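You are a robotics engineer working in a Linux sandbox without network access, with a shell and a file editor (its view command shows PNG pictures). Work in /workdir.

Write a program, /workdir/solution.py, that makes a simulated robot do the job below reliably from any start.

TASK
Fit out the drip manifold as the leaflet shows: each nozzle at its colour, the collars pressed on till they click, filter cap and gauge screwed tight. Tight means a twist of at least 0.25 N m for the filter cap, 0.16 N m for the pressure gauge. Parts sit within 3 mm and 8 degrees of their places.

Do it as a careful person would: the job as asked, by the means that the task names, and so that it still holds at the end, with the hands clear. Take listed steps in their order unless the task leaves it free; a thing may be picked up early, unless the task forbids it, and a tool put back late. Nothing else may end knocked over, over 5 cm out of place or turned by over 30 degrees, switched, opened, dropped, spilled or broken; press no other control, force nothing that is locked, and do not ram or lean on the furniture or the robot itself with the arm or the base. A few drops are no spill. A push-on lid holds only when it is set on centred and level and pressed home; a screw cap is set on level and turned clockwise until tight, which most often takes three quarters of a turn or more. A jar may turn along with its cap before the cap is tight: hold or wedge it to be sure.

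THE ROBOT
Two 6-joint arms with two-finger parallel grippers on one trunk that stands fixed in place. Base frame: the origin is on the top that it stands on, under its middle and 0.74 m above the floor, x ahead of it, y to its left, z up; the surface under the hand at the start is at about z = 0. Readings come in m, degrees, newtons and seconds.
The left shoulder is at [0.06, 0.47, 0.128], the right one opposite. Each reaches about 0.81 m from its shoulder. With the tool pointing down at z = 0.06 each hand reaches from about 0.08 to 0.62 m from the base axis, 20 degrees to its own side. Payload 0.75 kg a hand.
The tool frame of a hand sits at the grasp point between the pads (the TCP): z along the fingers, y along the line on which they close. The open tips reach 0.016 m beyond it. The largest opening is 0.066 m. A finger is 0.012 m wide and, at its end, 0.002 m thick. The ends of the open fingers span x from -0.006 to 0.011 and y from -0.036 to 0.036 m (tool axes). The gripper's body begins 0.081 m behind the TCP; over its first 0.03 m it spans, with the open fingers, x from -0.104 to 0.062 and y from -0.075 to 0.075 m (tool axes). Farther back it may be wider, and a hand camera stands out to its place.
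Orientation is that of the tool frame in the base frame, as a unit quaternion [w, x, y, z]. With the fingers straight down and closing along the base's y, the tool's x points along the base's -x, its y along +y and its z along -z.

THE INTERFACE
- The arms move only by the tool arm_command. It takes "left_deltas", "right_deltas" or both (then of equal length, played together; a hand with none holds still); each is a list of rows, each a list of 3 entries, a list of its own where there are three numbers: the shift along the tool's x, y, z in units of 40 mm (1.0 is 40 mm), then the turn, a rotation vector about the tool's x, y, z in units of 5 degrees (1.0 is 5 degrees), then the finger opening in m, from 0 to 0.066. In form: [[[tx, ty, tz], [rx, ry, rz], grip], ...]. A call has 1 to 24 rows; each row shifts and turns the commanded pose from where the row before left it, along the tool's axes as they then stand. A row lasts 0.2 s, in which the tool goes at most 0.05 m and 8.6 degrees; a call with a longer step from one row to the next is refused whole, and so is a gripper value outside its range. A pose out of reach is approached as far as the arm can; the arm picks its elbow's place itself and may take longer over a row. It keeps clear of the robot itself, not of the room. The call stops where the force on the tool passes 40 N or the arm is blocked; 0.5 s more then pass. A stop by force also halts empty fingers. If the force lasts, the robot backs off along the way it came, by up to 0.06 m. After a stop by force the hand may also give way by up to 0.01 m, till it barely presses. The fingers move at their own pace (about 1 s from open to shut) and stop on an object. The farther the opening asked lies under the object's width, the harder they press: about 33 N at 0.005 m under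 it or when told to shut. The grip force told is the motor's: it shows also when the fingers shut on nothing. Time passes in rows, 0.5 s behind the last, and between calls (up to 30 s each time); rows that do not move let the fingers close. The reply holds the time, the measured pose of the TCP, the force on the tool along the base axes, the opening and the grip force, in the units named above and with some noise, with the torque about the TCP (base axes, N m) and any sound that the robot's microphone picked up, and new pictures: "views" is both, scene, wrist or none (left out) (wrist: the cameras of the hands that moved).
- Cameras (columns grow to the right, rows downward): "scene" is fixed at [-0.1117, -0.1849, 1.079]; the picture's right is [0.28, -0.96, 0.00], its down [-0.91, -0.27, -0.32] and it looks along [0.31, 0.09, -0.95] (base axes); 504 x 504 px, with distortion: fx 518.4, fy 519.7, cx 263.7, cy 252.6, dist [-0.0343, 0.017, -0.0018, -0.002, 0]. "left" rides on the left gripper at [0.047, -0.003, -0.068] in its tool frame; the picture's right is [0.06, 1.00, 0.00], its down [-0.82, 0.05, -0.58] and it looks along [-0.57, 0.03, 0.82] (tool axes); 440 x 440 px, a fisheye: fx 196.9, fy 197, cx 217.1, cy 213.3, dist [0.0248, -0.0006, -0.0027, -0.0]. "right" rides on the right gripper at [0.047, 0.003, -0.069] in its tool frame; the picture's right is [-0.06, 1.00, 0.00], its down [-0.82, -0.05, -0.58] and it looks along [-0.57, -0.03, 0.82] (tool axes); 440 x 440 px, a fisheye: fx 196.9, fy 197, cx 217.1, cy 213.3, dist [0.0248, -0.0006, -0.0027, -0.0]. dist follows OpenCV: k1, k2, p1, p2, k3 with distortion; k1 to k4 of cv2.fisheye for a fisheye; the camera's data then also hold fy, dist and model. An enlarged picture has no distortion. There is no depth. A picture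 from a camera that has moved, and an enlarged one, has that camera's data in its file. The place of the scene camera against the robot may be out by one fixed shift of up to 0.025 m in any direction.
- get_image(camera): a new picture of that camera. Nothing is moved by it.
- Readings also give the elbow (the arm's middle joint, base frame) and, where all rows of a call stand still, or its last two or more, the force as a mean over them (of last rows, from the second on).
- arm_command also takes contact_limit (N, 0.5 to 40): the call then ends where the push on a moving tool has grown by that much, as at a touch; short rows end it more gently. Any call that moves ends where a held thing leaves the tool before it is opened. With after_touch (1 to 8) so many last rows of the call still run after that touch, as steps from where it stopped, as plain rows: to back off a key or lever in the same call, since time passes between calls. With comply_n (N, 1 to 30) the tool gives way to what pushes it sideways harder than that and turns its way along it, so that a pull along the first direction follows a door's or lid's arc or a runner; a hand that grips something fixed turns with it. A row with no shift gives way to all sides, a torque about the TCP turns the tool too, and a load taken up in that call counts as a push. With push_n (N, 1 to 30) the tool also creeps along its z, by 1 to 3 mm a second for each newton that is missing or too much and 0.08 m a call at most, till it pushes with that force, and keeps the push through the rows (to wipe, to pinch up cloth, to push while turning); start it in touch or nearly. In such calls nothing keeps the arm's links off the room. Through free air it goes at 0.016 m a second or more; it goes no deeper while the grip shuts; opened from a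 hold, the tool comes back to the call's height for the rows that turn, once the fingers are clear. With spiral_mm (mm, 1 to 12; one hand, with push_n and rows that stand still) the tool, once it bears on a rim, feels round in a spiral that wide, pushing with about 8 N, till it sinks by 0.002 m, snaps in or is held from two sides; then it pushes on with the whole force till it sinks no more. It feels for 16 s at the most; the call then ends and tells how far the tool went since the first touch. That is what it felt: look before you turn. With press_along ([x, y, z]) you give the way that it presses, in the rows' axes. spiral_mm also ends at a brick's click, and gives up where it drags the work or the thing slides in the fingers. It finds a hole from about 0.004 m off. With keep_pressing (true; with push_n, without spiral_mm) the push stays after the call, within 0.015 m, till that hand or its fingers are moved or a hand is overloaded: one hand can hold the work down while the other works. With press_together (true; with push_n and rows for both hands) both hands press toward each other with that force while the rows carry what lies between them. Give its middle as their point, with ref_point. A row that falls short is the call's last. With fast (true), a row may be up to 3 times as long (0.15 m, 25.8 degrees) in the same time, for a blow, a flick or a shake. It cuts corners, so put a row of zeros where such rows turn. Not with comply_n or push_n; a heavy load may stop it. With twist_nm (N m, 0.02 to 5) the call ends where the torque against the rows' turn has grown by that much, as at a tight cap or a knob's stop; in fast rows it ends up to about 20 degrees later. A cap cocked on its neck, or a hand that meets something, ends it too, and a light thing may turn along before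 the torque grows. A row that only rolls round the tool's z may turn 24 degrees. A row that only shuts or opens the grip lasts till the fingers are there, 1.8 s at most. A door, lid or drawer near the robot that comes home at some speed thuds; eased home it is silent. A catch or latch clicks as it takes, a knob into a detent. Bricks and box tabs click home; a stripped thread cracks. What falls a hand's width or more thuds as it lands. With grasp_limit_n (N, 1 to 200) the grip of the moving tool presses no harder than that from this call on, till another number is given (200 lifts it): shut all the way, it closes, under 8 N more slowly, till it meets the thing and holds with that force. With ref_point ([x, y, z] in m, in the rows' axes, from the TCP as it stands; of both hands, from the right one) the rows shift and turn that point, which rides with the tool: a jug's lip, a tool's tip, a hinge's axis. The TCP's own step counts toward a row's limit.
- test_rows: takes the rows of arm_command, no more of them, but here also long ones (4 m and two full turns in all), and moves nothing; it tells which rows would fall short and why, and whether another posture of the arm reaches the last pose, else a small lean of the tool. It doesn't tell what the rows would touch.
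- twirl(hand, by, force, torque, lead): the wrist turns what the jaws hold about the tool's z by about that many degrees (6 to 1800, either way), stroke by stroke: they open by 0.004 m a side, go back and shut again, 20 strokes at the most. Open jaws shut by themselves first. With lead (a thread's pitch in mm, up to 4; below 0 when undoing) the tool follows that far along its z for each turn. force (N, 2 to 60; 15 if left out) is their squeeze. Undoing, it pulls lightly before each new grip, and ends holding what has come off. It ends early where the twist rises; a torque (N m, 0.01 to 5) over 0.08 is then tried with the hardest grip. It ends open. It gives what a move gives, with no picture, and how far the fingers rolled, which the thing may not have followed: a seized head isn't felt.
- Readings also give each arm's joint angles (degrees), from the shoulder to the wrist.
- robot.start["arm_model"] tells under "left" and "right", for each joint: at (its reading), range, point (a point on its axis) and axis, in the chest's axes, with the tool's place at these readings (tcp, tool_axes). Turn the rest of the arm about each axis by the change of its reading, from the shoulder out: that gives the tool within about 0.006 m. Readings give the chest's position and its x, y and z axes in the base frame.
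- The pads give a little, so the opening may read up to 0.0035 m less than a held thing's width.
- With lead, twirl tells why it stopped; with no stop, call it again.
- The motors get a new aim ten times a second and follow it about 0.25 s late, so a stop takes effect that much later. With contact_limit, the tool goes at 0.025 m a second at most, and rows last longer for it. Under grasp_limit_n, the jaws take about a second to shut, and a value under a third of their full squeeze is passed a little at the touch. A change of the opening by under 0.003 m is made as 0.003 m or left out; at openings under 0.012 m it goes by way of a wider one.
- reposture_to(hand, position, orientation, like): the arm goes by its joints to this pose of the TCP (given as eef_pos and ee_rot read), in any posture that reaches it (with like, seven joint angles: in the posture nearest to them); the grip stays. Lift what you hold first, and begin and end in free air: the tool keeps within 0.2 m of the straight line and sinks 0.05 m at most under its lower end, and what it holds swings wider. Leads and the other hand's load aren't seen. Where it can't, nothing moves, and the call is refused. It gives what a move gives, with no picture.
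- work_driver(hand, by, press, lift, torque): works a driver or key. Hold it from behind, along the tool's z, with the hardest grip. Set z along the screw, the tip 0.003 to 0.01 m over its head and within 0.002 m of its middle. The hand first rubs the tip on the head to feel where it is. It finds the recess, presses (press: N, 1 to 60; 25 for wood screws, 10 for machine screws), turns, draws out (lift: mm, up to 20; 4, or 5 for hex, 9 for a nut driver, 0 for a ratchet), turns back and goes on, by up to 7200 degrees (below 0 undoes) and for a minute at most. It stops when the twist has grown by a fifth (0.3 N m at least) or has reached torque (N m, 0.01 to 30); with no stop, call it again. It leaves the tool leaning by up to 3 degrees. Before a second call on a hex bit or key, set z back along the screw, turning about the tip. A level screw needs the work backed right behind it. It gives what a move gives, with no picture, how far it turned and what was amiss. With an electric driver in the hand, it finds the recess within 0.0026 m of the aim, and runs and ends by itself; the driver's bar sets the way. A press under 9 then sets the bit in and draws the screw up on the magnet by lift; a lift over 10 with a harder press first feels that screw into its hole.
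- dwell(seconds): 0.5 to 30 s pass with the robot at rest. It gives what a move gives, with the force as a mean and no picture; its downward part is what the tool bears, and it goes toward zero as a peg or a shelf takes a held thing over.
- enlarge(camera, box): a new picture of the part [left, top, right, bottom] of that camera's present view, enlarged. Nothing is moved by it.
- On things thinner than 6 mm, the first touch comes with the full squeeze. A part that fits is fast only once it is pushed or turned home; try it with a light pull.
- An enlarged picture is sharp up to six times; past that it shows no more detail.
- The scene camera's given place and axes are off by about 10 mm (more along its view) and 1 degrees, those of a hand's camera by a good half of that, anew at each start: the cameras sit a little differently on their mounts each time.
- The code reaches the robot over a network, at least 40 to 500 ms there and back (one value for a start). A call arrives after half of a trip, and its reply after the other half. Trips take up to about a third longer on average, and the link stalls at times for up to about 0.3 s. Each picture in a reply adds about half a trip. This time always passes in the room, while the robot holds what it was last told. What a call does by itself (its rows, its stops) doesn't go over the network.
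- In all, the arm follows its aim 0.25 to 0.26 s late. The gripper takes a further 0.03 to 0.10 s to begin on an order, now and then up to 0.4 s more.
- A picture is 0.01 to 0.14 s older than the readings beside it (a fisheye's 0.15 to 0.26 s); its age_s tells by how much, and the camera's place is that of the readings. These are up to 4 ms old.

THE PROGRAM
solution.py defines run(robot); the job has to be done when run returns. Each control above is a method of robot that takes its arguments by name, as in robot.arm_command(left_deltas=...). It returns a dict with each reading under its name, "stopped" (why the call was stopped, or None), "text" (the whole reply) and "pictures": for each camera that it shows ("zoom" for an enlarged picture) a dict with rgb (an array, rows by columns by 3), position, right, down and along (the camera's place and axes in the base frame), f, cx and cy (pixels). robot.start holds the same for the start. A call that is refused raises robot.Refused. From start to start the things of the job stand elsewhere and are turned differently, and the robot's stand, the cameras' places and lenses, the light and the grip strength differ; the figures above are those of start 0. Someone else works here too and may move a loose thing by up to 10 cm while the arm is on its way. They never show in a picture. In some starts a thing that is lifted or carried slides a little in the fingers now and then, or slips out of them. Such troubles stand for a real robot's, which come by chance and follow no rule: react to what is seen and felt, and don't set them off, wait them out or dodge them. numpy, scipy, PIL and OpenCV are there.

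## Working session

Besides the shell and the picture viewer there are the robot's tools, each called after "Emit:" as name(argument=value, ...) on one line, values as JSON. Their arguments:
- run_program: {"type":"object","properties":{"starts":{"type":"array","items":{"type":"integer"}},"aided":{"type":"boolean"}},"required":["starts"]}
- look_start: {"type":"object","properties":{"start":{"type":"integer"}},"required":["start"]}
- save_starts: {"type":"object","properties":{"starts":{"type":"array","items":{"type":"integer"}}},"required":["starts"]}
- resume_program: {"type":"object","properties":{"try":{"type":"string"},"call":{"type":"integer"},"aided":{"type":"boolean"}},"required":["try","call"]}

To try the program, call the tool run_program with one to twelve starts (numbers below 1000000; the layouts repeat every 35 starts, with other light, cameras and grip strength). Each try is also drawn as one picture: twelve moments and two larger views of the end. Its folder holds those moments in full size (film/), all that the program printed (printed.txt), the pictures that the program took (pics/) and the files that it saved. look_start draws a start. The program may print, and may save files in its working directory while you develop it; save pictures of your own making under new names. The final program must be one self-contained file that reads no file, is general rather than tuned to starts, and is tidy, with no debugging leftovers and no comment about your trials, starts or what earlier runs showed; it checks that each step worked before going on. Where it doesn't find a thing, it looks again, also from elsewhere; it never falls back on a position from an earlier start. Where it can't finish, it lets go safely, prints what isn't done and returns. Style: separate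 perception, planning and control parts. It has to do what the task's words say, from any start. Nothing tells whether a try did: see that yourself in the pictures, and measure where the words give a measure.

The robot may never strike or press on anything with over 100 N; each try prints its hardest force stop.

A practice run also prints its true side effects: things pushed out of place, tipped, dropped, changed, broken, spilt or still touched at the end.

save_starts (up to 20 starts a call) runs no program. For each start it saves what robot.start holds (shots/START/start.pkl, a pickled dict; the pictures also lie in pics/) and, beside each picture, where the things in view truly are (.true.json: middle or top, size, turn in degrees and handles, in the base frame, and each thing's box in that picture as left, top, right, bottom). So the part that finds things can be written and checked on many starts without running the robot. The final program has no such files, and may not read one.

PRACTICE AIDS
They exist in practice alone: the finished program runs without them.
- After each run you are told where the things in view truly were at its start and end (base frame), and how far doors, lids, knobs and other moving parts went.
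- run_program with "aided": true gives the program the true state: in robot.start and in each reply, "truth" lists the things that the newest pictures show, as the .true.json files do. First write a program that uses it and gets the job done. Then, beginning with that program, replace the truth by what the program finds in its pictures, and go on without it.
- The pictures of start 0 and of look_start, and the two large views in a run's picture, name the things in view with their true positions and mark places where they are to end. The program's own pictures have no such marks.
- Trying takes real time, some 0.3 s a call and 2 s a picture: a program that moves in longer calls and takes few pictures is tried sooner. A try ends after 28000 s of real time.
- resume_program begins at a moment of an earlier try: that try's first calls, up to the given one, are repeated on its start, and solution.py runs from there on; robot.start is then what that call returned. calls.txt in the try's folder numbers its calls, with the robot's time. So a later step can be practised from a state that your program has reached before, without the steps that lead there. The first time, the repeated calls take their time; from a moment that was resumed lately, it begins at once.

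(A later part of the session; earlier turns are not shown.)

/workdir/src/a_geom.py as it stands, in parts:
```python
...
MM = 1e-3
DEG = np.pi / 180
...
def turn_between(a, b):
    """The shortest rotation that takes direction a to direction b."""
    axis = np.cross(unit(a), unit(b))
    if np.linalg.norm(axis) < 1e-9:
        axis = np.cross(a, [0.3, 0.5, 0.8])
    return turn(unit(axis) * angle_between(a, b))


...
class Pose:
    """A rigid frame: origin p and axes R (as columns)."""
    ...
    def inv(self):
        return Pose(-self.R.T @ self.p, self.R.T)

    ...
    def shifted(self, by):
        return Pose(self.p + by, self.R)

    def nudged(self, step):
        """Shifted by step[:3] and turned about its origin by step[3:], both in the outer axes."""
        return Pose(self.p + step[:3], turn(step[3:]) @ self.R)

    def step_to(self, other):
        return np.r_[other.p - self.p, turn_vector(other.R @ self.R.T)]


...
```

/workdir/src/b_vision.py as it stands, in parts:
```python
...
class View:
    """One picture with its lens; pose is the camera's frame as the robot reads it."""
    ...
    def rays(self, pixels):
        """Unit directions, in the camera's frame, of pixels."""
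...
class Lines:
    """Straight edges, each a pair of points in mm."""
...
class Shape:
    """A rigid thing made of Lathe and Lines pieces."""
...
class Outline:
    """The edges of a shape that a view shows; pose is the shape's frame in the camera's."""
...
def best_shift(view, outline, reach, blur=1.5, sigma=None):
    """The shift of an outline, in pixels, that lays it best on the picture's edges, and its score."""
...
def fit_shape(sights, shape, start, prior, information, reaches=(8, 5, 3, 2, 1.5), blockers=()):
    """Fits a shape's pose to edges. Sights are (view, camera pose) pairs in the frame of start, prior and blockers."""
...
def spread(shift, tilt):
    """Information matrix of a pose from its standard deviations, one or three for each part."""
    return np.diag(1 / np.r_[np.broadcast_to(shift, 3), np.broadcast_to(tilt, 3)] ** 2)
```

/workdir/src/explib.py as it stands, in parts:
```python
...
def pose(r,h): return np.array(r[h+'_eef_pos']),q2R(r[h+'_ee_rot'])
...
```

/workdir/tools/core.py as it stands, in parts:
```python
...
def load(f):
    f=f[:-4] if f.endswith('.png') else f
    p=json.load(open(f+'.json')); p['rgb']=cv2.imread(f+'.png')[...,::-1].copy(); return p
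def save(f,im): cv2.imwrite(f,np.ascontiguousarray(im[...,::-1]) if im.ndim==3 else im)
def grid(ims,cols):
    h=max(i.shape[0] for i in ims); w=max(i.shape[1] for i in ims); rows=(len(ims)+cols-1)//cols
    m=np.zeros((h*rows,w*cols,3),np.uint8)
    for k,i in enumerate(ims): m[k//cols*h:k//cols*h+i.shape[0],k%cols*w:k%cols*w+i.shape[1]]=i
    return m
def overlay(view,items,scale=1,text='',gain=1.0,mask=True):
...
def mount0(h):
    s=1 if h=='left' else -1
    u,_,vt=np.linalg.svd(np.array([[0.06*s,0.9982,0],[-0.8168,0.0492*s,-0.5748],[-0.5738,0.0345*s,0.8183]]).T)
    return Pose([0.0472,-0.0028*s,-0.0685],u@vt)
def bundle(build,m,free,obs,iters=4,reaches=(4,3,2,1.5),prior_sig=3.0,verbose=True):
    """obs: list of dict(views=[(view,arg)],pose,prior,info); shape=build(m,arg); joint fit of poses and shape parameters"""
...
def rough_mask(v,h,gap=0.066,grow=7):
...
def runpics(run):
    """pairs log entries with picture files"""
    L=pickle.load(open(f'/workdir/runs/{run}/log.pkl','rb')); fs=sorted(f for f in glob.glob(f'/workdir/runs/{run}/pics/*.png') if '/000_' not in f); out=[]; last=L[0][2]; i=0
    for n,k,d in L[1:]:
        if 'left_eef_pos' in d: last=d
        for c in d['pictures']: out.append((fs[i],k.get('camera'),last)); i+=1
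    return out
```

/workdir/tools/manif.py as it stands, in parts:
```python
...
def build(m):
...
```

View /workdir/v/a.png

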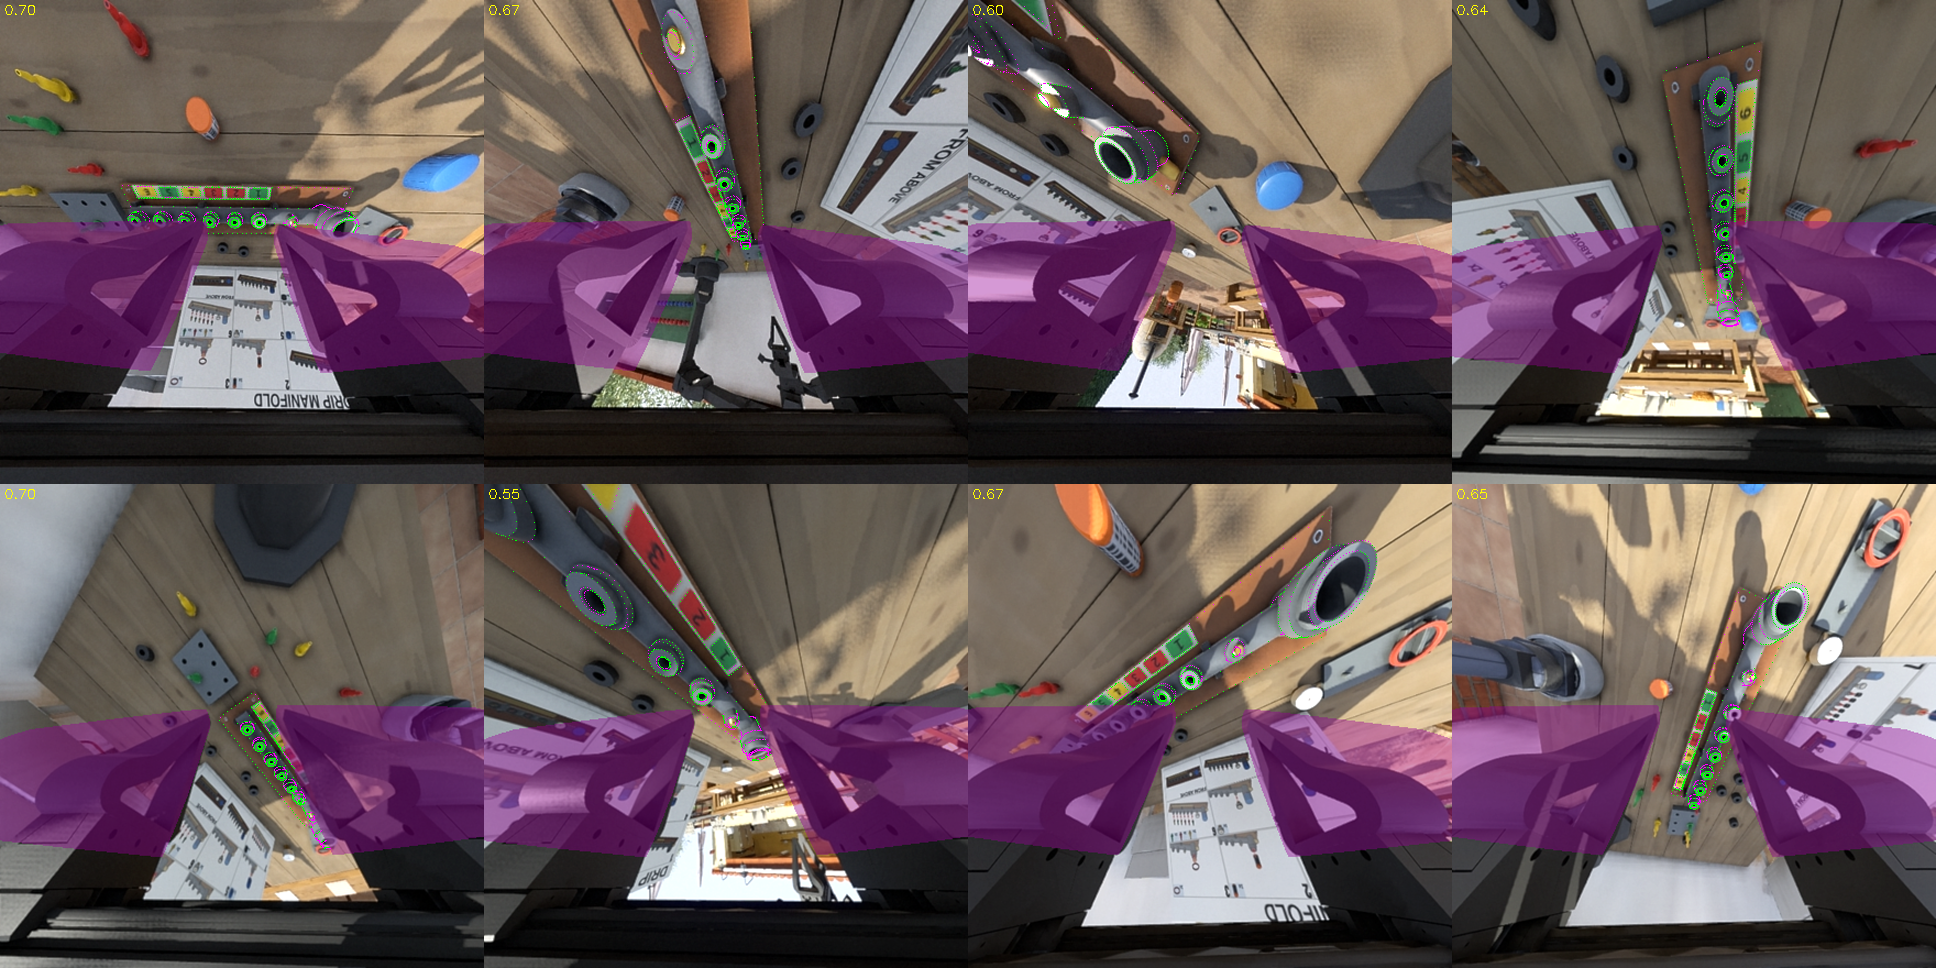

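```bash
cd /workdir/tools; cat > t5.py <<'EOF'
from manif import *
m,obs=pickle.load(open('obs.pkl','rb'))
for o in obs:
    o['pose']=Pose(*o['pose']); o['prior']=o['pose']; o['info']=spread(.05,.3); o['views']=[]
    for f in o['files']:
        v=View(load(f)); rough_mask(v,o['hand'],grow=4); o['views'].append((v,0))
good=[o for o in obs if o['sup']>0.5]
free=[k for k in m if k not in('pz','o_r0','pzc','pr')]
B=lambda m,a:build(m)
m=bundle(B,m,free,good[::2],reaches=(5,4,3,3,2,2))
m=bundle(B,m,free+['pzc','pr'],good,reaches=(2,1.5,1.5))
S=build(m)
for o in obs:
    F=fit_shape([(v,Pose()) for v,_ in o['views']],S,o['pose'],o['pose'],spread(.02,.1),(4,3,2,1.5)); o['pose']=F.pose; o['sup']=F.support; o['cov']=F.covariance
print([(round(o['sup'],2)) for o in obs])
pickle.dump((m,[{**{k:v for k,v in o.items() if k not in('views','prior')},'pose':(o['pose'].p,o['pose'].R)} for o in obs]),open('obs2.pkl','wb'))
W=Pose([0.314,-0.086,0]); ims=[]
for f in ['005_start0/pics/037_zoom','005_start0/pics/043_zoom','005_start0/pics/049_zoom','005_start0/pics/055_zoom','005_start0/pics/088_zoom','004_start0/pics/006_zoom']:
    v=View(load('../runs/'+f)); P=v.pose.inv@W; best=None
    for d in (-0.008,0,0.008):
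        P1=P.shifted([0,0,d]); sh,sc=best_shift(v,Outline(v,S,P1),70,2.5)
        c=v.centre*0+220; P1=Pose(R=turn_between(v.rays(c),v.rays(c+sh)))@P1
        F=fit_shape([(v,Pose())],S,P1,P1,spread(.02,.05),(12,8,6,4,3,2))
        if best is None or F.support>best.support: best=F
    ims.append(overlay(v,[(S,best.pose)],1.5,f'{best.support:.2f}',1.3))
save('../v/a.png',grid(ims,3))
EOF
time python3 t5.py
```

```text
px0=-53.19(0.08) px1=53.90(0.10) py0=-164.57(0.18) py1=304.49(0.27) lx0=-53.00(3.00) lx1=-27.83(0.05) ly=140.26(0.09) rx0=-49.76(0.06) rx1=-30.83(0.06) ry=18.75(0.04) ly0=0.01(0.05) o_z0=53.22(0.13) o_r1=14.33(0.02) o_z1=62.29(0.10) o_r2=11.08(0.01) o_z2=71.19(0.09) o_r3=4.84(0.02) o_r4=4.97(0.08) o_z3=70.57(0.14) s_y=177.44(0.09) s_r0=10.91(0.05) s_z0=64.09(0.17) s_r1=4.63(0.07) s_z1=78.00(3.00) s_r2=4.14(0.14) s_z2=74.44(0.32) h_y=254.09(0.13) h_r0=23.15(0.08) h_z0=52.62(0.20) h_r1=26.60(0.04) h_z1=73.55(0.15) h_r2=20.78(0.04) h_z2=90.23(0.12) h_r3=15.96(0.04) h_r4=16.00(3.00) h_z3=91.00(3.00)
px0=-52.90(0.04) px1=54.32(0.06) py0=-164.81(0.10) py1=305.11(0.18) lx0=-53.00(3.00) lx1=-27.68(0.03) ly=140.29(0.05) rx0=-49.55(0.04) rx1=-30.71(0.04) ry=18.75(0.02) ly0=-0.05(0.03) o_z0=53.50(0.08) o_r1=14.36(0.01) o_z1=62.53(0.06) o_r2=11.07(0.01) o_z2=71.40(0.05) o_r3=4.85(0.01) o_r4=4.97(0.04) o_z3=70.76(0.08) s_y=177.79(0.05) s_r0=11.00(0.03) s_z0=63.80(0.09) s_r1=4.66(0.05) s_z1=78.00(3.00) s_r2=4.06(0.07) s_z2=73.80(0.14) h_y=254.42(0.08) h_r0=23.61(0.05) h_z0=52.24(0.13) h_r1=26.72(0.03) h_z1=73.17(0.09) h_r2=20.89(0.02) h_z2=89.83(0.07) h_r3=15.91(0.03) h_r4=16.00(3.00) h_z3=91.00(3.00) pzc=33.43(0.14) pr=16.39(0.03)
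[0.71, 0.54, 0.84, 0.81, 0.84, 0.75, 0.8, 0.79, 0.77, 0.77, 0.83, 0.84, 0.81, 0.79, 0.8, 0.41, 0.77, 0.85, 0.75, 0.69, 0.86, 0.72, 0.7, 0.78, 0.83, 0.84, 0.42, 0.73, 0.84, 0.78, 0.81, 0.76, 0.68, 0.8, 0.76, 0.76, 0.75, 0.68, 0.51, 0.83, 0.77, 0.85, 0.72, 0.76, 0.81, 0.77, 0.77, 0.83, 0.57, 0.77, 0.39, 0.85, 0.8, 0.74, 0.83, 0.78, 0.66, 0.85, 0.72, 0.65, 0.74, 0.78, 0.85, 0.66, 0.69, 0.79, 0.7, 0.76, 0.7, 0.67, 0.75, 0.75, 0.74, 0.74, 0.56, 0.52, 0.33, 0.47, 0.81, 0.75, 0.53, 0.53, 0.79, 0.48, 0.78, 0.54, 0.77, 0.42, 0.55, 0.73, 0.68, 0.52, 0.6, 0.71, 0.9, 0.41, 0.74, 0.82, 0.62, 0.86, 0.69, 0.78, 0.5, 0.82, 0.83, 0.45, 0.76, 0.38, 0.8, 0.39, 0.79]
real	2m17.667s
user	3m7.477s
sys	0m1.280s
```

View /workdir/v/a.png

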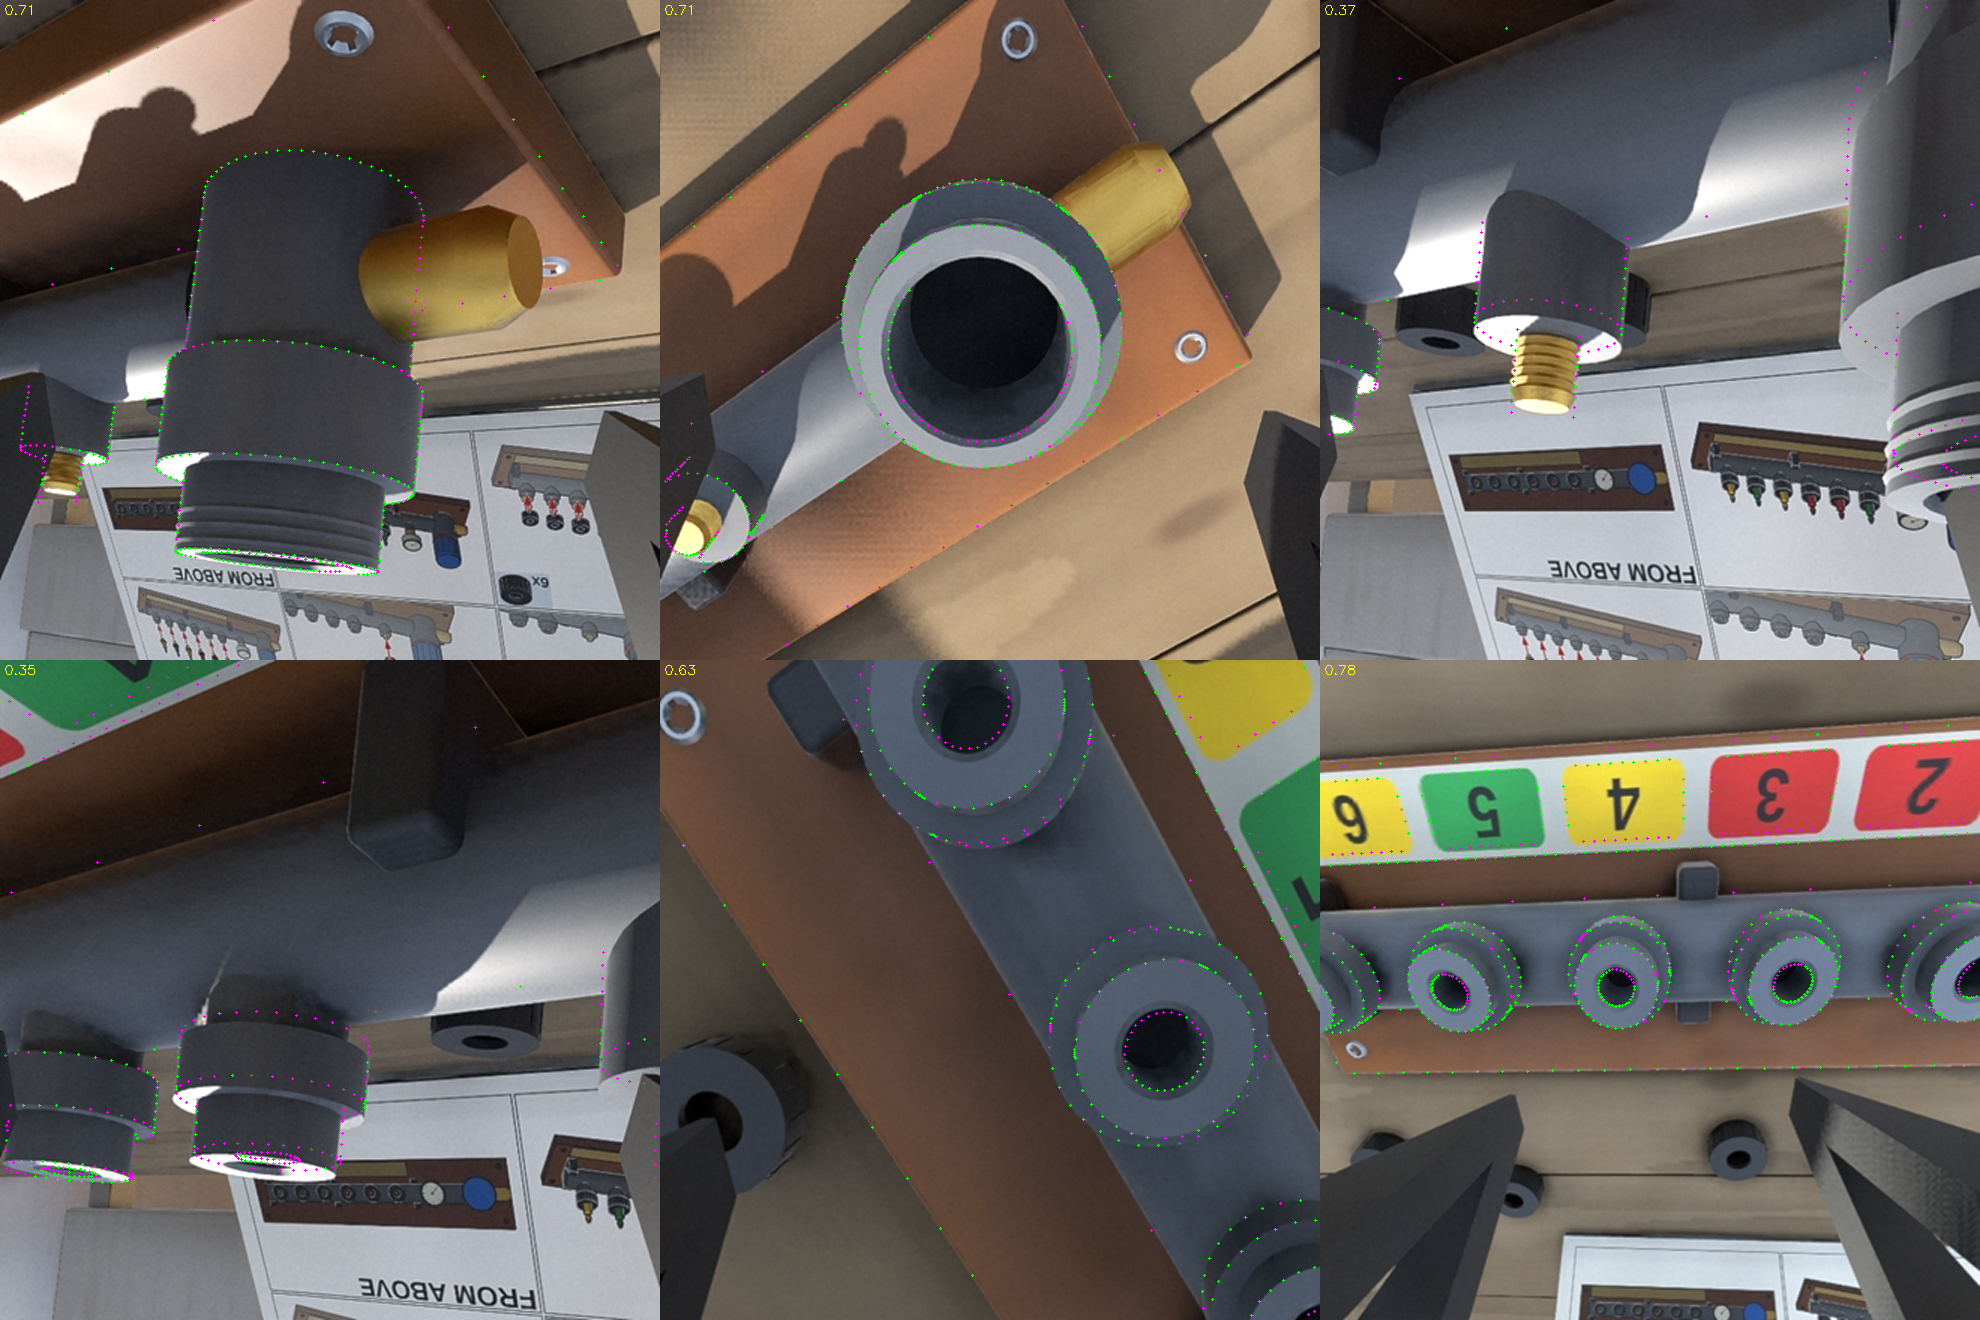

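```bash
cd /workdir/tools; cat > kin.py <<'EOF'
from core import *
from scipy.optimize import least_squares
def Rz(a): c,s=np.cos(a),np.sin(a); return np.array([[c,-s,0],[s,c,0],[0,0,1]])
def Ry(a): c,s=np.cos(a),np.sin(a); return np.array([[c,0,s],[0,1,0],[-s,0,c]])
def Rx(a): c,s=np.cos(a),np.sin(a); return np.array([[1,0,0],[0,c,-s],[0,s,c]])
def chain(q,h):
    sg=1 if h=='right' else -1
    p0=np.array([0.06,-0.47*sg,.128]); R0=Rz(sg*q[0]); R1=R0@Ry(q[1]); p1=p0+R1@[.0596,0,.3]
    R2=R1@Ry(q[2]-np.pi/2); p2=p1+R2@[.3,0,0]; R3=R2@Rx(sg*q[3]); R4=R3@Ry(q[4]); R5=R4@Rx(sg*q[5]); p=p2+R5@[.2,0,0]
    return Pose(p,R5@np.array([[0,0,1],[0,1,0],[-1,0,0]])),[p0,p0,p1,p2,p2,p2],[sg*UP,R0[:,1],R0[:,1],sg*R2[:,0],R3[:,1],sg*R4[:,0]]
def fk(q,h): return chain(q,h)[0]
def q6(d,h): return np.radians(np.delete(d[h+'_joint angles'],2))
def qfromcam(cam,d,h):
    T=cam@mount0(h).inv
    return least_squares(lambda q:fk(q,h).step_to(T)*[1,1,1,.2,.2,.2],q6(d,h)).x
def grav(q,h):
    T,ps,ax=chain(q,h)
    ms=[(1,0.8,ps[1]*0.35+ps[2]*0.65),(2,0.35,ps[2]*0.6+ps[3]*0.4),(3,0.45,ps[2]*0.15+ps[3]*0.85),(5,0.9,T([-0.005,0,-0.115]))]
    return np.array([sum(m*9.81*np.cross(c-ps[j],-UP)@ax[j] for l,m,c in ms if l>=j) for j in range(6)])
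EOF
cat > t6.py <<'EOF'
from kin import *
m,obs=pickle.load(open('obs2.pkl','rb'))
for run in ('006_start0','006_start2','006_start5'):
  for h in ('left','right'):
    O=[o for o in obs if o['run']==run and o['hand']==h and o['sup']>0.66]
    Q=[qfromcam(Pose(*o['cam']),o['read'],h) for o in O]; G=[grav(q,h) for q in Q]
    def res(x,use):
        W=Pose([x[0],x[1],0],Rz(x[2])); M=mount0(h).nudged(x[3:9]); r=[]
        for o,q,g in zip(O,Q,G):
            C=fk(q+x[9:15]+use*x[15:21]*g,h)@M; r.append((C@M.inv).step_to(W@Pose(*o['pose']).inv@M.inv)*[1e3,1e3,1e3,57.3*3,57.3*3,57.3*3])
        return np.r_[np.ravel(r),x[3:6]/.005*.5,x[6:9]/.01*.5,x[9:15]/.05*.5,x[15:21]/.03*.5,x[2]/.005]
    for use in (0,1):
        r=least_squares(res,np.r_[.314,-.086,np.zeros(19)],args=(use,),loss='soft_l1'); x=r.x; e=r.fun[:6*len(O)].reshape(-1,6)/[1,1,1,3,3,3]
        print(run,h,len(O),'W',x[:2]*1e3,'M',x[3:6]*1e3,x[6:9]*57.3,'dq',np.round(x[9:15]*57.3,1),'c',np.round(x[15:21]*57.3,1),'rms',np.round(e.std(0),2))
EOF
time python3 t6.py
```

```text
006_start0 left 17 W [310.829 -92.492] M [ 2.494  1.452 -2.65 ] [ 0.294 -0.091 -0.105] dq [-0.2 -0.1  0.6  1.3 -1.5  2.4] c [0. 0. 0. 0. 0. 0.] rms [0.27 0.71 0.49 0.09 0.11 0.1 ]
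006_start0 left 17 W [312.369 -92.729] M [ 2.387  1.677 -2.327] [ 0.336 -0.117 -0.103] dq [-0.3  0.5  0.2  1.3 -1.3  2.2] c [ 0.  -0.  -0.   0.2  0.6 -0.1] rms [0.27 0.56 0.39 0.13 0.1  0.1 ]
006_start0 right 17 W [307.516 -91.857] M [ 7.108 -2.912 -2.162] [ 0.076 -0.251  0.071] dq [ 1.2 -0.   0.3 -3.2  0.3  0.9] c [0. 0. 0. 0. 0. 0.] rms [0.21 0.2  0.48 0.09 0.12 0.1 ]
006_start0 right 17 W [308.881 -91.48 ] M [ 7.282 -2.938 -2.934] [ 0.097 -0.256  0.068] dq [ 1.1  0.6  1.  -3.2  0.3  0.8] c [ 0.  -0.  -0.2 -0.2 -0.1 -0.8] rms [0.2  0.19 0.36 0.06 0.09 0.09]
006_start2 left 16 W [313.906 -90.189] M [ 9.127 -2.212  3.12 ] [-0.449 -0.159  0.025] dq [ 0.4 -0.   0.5 -1.  -2.2 -0.1] c [0. 0. 0. 0. 0. 0.] rms [0.29 0.66 0.53 0.1  0.18 0.12]
006_start2 left 16 W [315.626 -90.631] M [ 9.051 -1.908  3.247] [-0.372 -0.151  0.026] dq [ 0.3  0.6  0.1 -1.1 -2.1 -0.2] c [-0.  -0.1 -0.   0.1  0.5 -0.1] rms [0.31 0.5  0.4  0.11 0.18 0.12]
006_start2 right 16 W [322.065 -88.115] M [ 0.488 -0.039 -5.277] [-0.787 -0.514  0.03 ] dq [-1.1 -0.2 -0.   3.7 -4.   0.8] c [0. 0. 0. 0. 0. 0.] rms [0.43 0.41 0.75 0.13 0.23 0.15]
006_start2 right 16 W [324.393 -87.818] M [ 0.776 -0.197 -6.439] [-0.81  -0.557  0.027] dq [-1.2  0.9  1.6  3.7 -3.8  0.6] c [-0.  -0.1 -0.5 -0.1 -0.  -0.4] rms [0.37 0.32 0.5  0.15 0.12 0.14]
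006_start5 left 7 W [301.644 -92.895] M [-1.859  1.063 -1.323] [-0.418  0.014  0.151] dq [-0.9 -0.1  0.   2.9  2.3 -5.6] c [0. 0. 0. 0. 0. 0.] rms [3.88 3.46 0.96 0.23 0.07 3.29]
006_start5 left 7 W [304.871 -93.813] M [-1.27   1.381 -2.807] [-0.196  0.102  0.15 ] dq [-1.1  1.2 -2.2  2.7  2.2 -5.8] c [-0.  -0.1  0.4  0.3 -0.  -0. ] rms [3.6  3.24 0.73 0.26 0.06 3.31]
006_start5 right 12 W [311.145 -92.488] M [ 2.266 -1.255  4.242] [ 0.01  -0.325  0.058] dq [ 1.2  0.4 -0.1 -3.6 -0.2  1.1] c [0. 0. 0. 0. 0. 0.] rms [0.21 0.26 0.37 0.06 0.08 0.15]
006_start5 right 12 W [312.25  -92.481] M [ 2.401 -1.193  4.323] [ 0.04  -0.358  0.053] dq [ 1.   0.8  0.6 -3.5 -0.1  1. ] c [-0.  -0.  -0.2  0.2  0.4 -0.5] rms [0.16 0.19 0.24 0.08 0.09 0.12]
real	0m10.038s
user	0m10.043s
sys	0m0.071s
```

```bash
cd /workdir
cd tools; cat > t7.py <<'EOF'
from kin import *
MT={('006_start0','left'):[2.4,1.6,-2.4,.32,-.1,-.1],('006_start0','right'):[7.2,-2.9,-2.6,.09,-.25,.07],('006_start2','left'):[9.1,-2,3.2,-.4,-.15,.03],('006_start2','right'):[.7,-.1,-6,-.8,-.54,.03],('006_start5','left'):[-1.5,1.2,-2,-.3,.05,.15],('006_start5','right'):[2.35,-1.2,4.3,.03,-.34,.05]}
F0=dict(ax=8.5,bx=-1.3,tz=17,ty=0.1,fx=-22,fy=7,ox=14.5,oy=16,o0=1.4,px=1.7,py=2,pz=-0.6,hx=-14,hy=6,kx=6,ky=6)
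def fingers(m,gap):
    g=type('g',(),m); L=[]
    for s in(-1,1):
        f=lambda x,y,z:(x,s*(y+gap*500),z)
        L+=[(f(g.ax,g.ty,g.tz),f(g.bx,g.ty,g.tz)),(f(g.bx,g.ty,g.tz),f(g.fx,g.fy,-27)),(f(g.ax,g.o0,g.tz),f(g.ox,g.oy,-17))]
    return Shape(Lines(L[0::3],0.8),Lines(L[1::3],2.2),Lines(L[2::3],1.6))
obs=[]
for (run,h),x in MT.items():
    P=[p for p in runpics(run) if p[1]==h][:5]
    M=mount0(h).nudged(np.array(x)*[MM,MM,MM,DEG,DEG,DEG]).inv
    views=[(View(load(f)),d[h+'_finger_gap']) for f,_,d in P if d[h+'_finger_gap']>0.01]
    obs.append(dict(views=views,pose=M,prior=M,info=spread(.0007,.15*DEG),h=h))
m=bundle(fingers,F0,['ax','bx','tz','ty','fx','fy','ox','oy','o0'],obs,reaches=(12,10,8,8,6,6,4,3,2,1.5,1.5),prior_sig=6)
for o in obs: print(o['sup'],o['prior'].inv.step_to(o['pose'].inv)*[1e3,1e3,1e3,57.3,57.3,57.3])
save('../v/a.png',grid([overlay(o['views'][k][0],[(fingers(m,o['views'][k][1]),o['pose'])],1.1,gain=1.5) for o in obs[::2]+obs[1:2] for k in (0,2)],4))
EOF
time python3 t7.py
```

```text
ax=8.66(0.30) bx=-1.32(0.29) tz=16.62(0.30) ty=-0.07(0.03) fx=-16.92(0.33) fy=4.30(0.06) ox=15.34(0.31) oy=16.72(0.27) o0=1.68(0.24)
0.9834905660377359 [ 0.08  -0.363 -0.86   0.011 -0.04  -0.369]
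0.9858823529411764 [ 0.235 -0.088  1.176  0.052  0.     0.177]
0.985781990521327 [-0.025 -0.247 -0.719  0.085  0.019 -0.394]
0.9928909952606635 [-0.128 -0.398  1.298  0.332  0.036 -0.59 ]
0.9689737470167065 [-0.389 -0.024 -0.848  0.083 -0.049 -0.34 ]
0.9878345498783455 [ 0.131 -0.197 -0.008  0.076  0.023  0.041]
real	0m2.186s
user	0m2.030s
sys	0m0.253s
```

View /workdir/v/a.png

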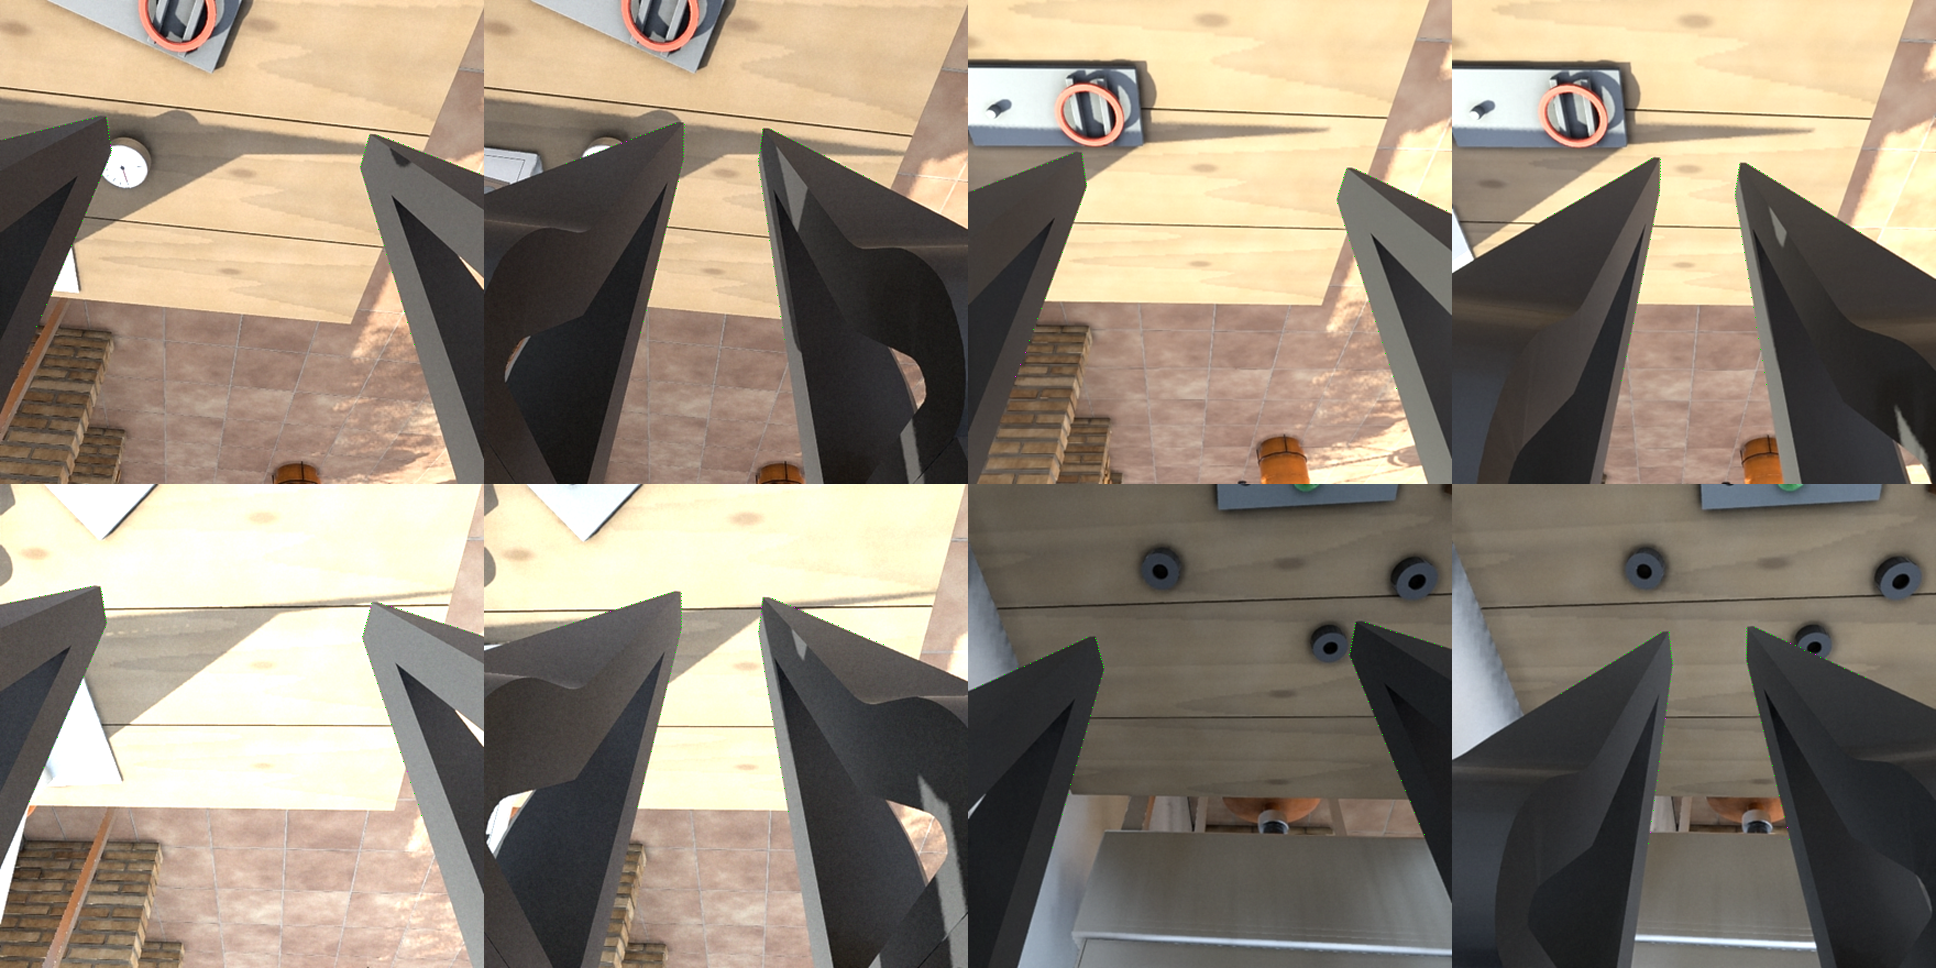

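```bash
cd /workdir
cd tools; cat > t8.py <<'EOF'
from kin import *
def q2R(q): return Rotation.from_quat([q[1],q[2],q[3],q[0]]).as_matrix()
def ik(T,h,q0): return least_squares(lambda q:fk(q,h).step_to(T)*[1,1,1,.2,.2,.2],q0).x
for run in ('006_start0','006_start2','006_start5'):
  L=pickle.load(open(f'../runs/{run}/log.pkl','rb'))
  for h in ('left','right'):
    rows=[];prev=L[0][2]
    for i,(n,k,d) in enumerate(L):
        if n=='reposture_to' and k['hand']==h and i+1<len(L) and L[i+1][0]=='dwell':
            d2=L[i+1][2]; qm=ik(Pose(d2[h+'_eef_pos'],q2R(d2[h+'_ee_rot'])),h,q6(d2,h)); qm=(qm+q6(d2,h))/2
            qc=ik(Pose(k['position'],q2R(k['orientation'])),h,qm)
            rows.append((qm-q6(prev,h),qc-qm,grav(qm,h),q6(d2,h)-q6(d,h),qm))
        if 'left_eef_pos' in d: prev=d
    mv,lag,g,cr,Q=[np.array(x) for x in zip(*rows)]
    print(run,h,'q3 range',np.degrees([Q[:,3].min(),Q[:,3].max()]), 'q4',np.degrees([Q[:,4].min(),Q[:,4].max()]))
    for j in range(6):
        ok=np.abs(mv[:,j])>2*DEG; s=np.sign(mv[ok,j]); A=np.c_[np.ones(ok.sum()),g[ok,j],s,s*np.abs(g[ok,j])]
        x=np.linalg.solve(A.T@A+np.diag([.01,.01,.001,.01]),A.T@lag[ok,j]*57.3); print('  ',j,ok.sum(),x,'res',round(np.std(lag[ok,j]*57.3-A@x),3),'g',np.round([g[:,j].min(),g[:,j].max()],1),'creep',round(np.abs(cr[:,j]).mean()*57.3,2))
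EOF
python3 t8.py
```

```text
006_start0 left q3 range [-15.285  18.103] q4 [ 62.673 121.143]
   0 18 [0.001 0.    0.093 0.   ] res 0.101 g [0. 0.] creep 0.02
   1 18 [-0.106 -0.108  0.283  0.049] res 0.069 g [3.1 9.4] creep 0.07
   2 18 [ 1.897 -0.588  1.543 -0.284] res 0.133 g [3.9 4.4] creep 0.14
   3 12 [-0.01  -0.263  0.108  0.732] res 0.039 g [-0.3  0.2] creep 0.03
   4 17 [ 0.081 -0.414  0.143 -0.442] res 0.148 g [-0.2  0.2] creep 0.05
   5 19 [ 0.045 -0.094  0.3   -0.005] res 0.068 g [-0.  0.] creep 0.02
006_start0 right q3 range [-24.531  30.755] q4 [ 37.383 116.657]
   0 16 [-0.018  0.     0.052  0.   ] res 0.078 g [0. 0.] creep 0.02
   1 17 [-0.091 -0.131 -0.047  0.101] res 0.091 g [5.  9.5] creep 0.08
   2 18 [-1.431  0.237  0.324  0.021] res 0.141 g [3.8 4.4] creep 0.14
   3 12 [-0.012 -0.339  0.136  0.339] res 0.16 g [-0.4  0.3] creep 0.07
   4 18 [ 0.009 -0.652  0.171 -0.031] res 0.135 g [-0.3  0.4] creep 0.09
   5 18 [ 0.031 -0.6    0.218 -0.038] res 0.177 g [-0.  0.] creep 0.07
006_start2 left q3 range [-15.363  18.097] q4 [ 62.325 121.555]
   0 18 [-0.04   0.     0.043  0.   ] res 0.104 g [0. 0.] creep 0.03
   1 18 [-0.054 -0.125  0.253  0.068] res 0.122 g [3.1 9.4] creep 0.07
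   2 18 [ 1.083 -0.392 -1.314  0.412] res 0.181 g [3.9 4.4] creep 0.16
   3 12 [ 0.008 -0.477  0.175 -0.355] res 0.108 g [-0.3  0.2] creep 0.07
   4 17 [ 0.061  0.305  0.205 -0.158] res 0.164 g [-0.2  0.2] creep 0.12
   5 19 [-0.     0.243  0.183  0.078] res 0.149 g [-0.  0.] creep 0.08
006_start2 right q3 range [-24.697  30.385] q4 [ 37.338 116.895]
   0 16 [-0.052  0.     0.059  0.   ] res 0.1 g [0. 0.] creep 0.03
   1 17 [ 0.058 -0.143  0.295  0.047] res 0.095 g [5.  9.5] creep 0.07
   2 18 [-1.437  0.249  1.831 -0.385] res 0.16 g [3.8 4.4] creep 0.13
   3 12 [ 0.136 -0.408  0.102  0.408] res 0.104 g [-0.3  0.3] creep 0.08
   4 18 [-0.046 -0.917  0.097 -0.08 ] res 0.133 g [-0.3  0.4] creep 0.09
   5 18 [-0.012 -0.859  0.152 -0.587] res 0.164 g [-0.  0.] creep 0.03
006_start5 left q3 range [-15.528  17.993] q4 [ 62.448 120.828]
   0 18 [-0.045  0.     0.065  0.   ] res 0.091 g [0. 0.] creep 0.02
   1 18 [-0.235 -0.086  0.232  0.051] res 0.103 g [3.1 9.4] creep 0.07
   2 18 [ 0.773 -0.324  3.033 -0.633] res 0.188 g [3.9 4.4] creep 0.14
   3 12 [-0.004 -0.908  0.104 -0.279] res 0.102 g [-0.3  0.2] creep 0.03
   4 17 [0.155 0.332 0.182 0.703] res 0.154 g [-0.2  0.2] creep 0.04
   5 19 [ 0.081 -0.036  0.211 -0.104] res 0.154 g [-0.  0.] creep 0.03
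006_start5 right q3 range [-24.4    30.326] q4 [ 37.469 116.863]
   0 16 [-0.077  0.     0.112  0.   ] res 0.086 g [0. 0.] creep 0.02
   1 17 [-0.002 -0.134  0.394  0.04 ] res 0.153 g [5.  9.5] creep 0.09
   2 18 [ 0.452 -0.216  0.174  0.01 ] res 0.284 g [3.8 4.4] creep 0.18
   3 12 [ 0.022 -0.434  0.175  0.434] res 0.115 g [-0.3  0.3] creep 0.09
   4 18 [0.015 0.505 0.14  1.228] res 0.214 g [-0.3  0.4] creep 0.09
   5 18 [ 0.013 -0.906  0.21  -0.236] res 0.153 g [-0.  0.] creep 0.12
```

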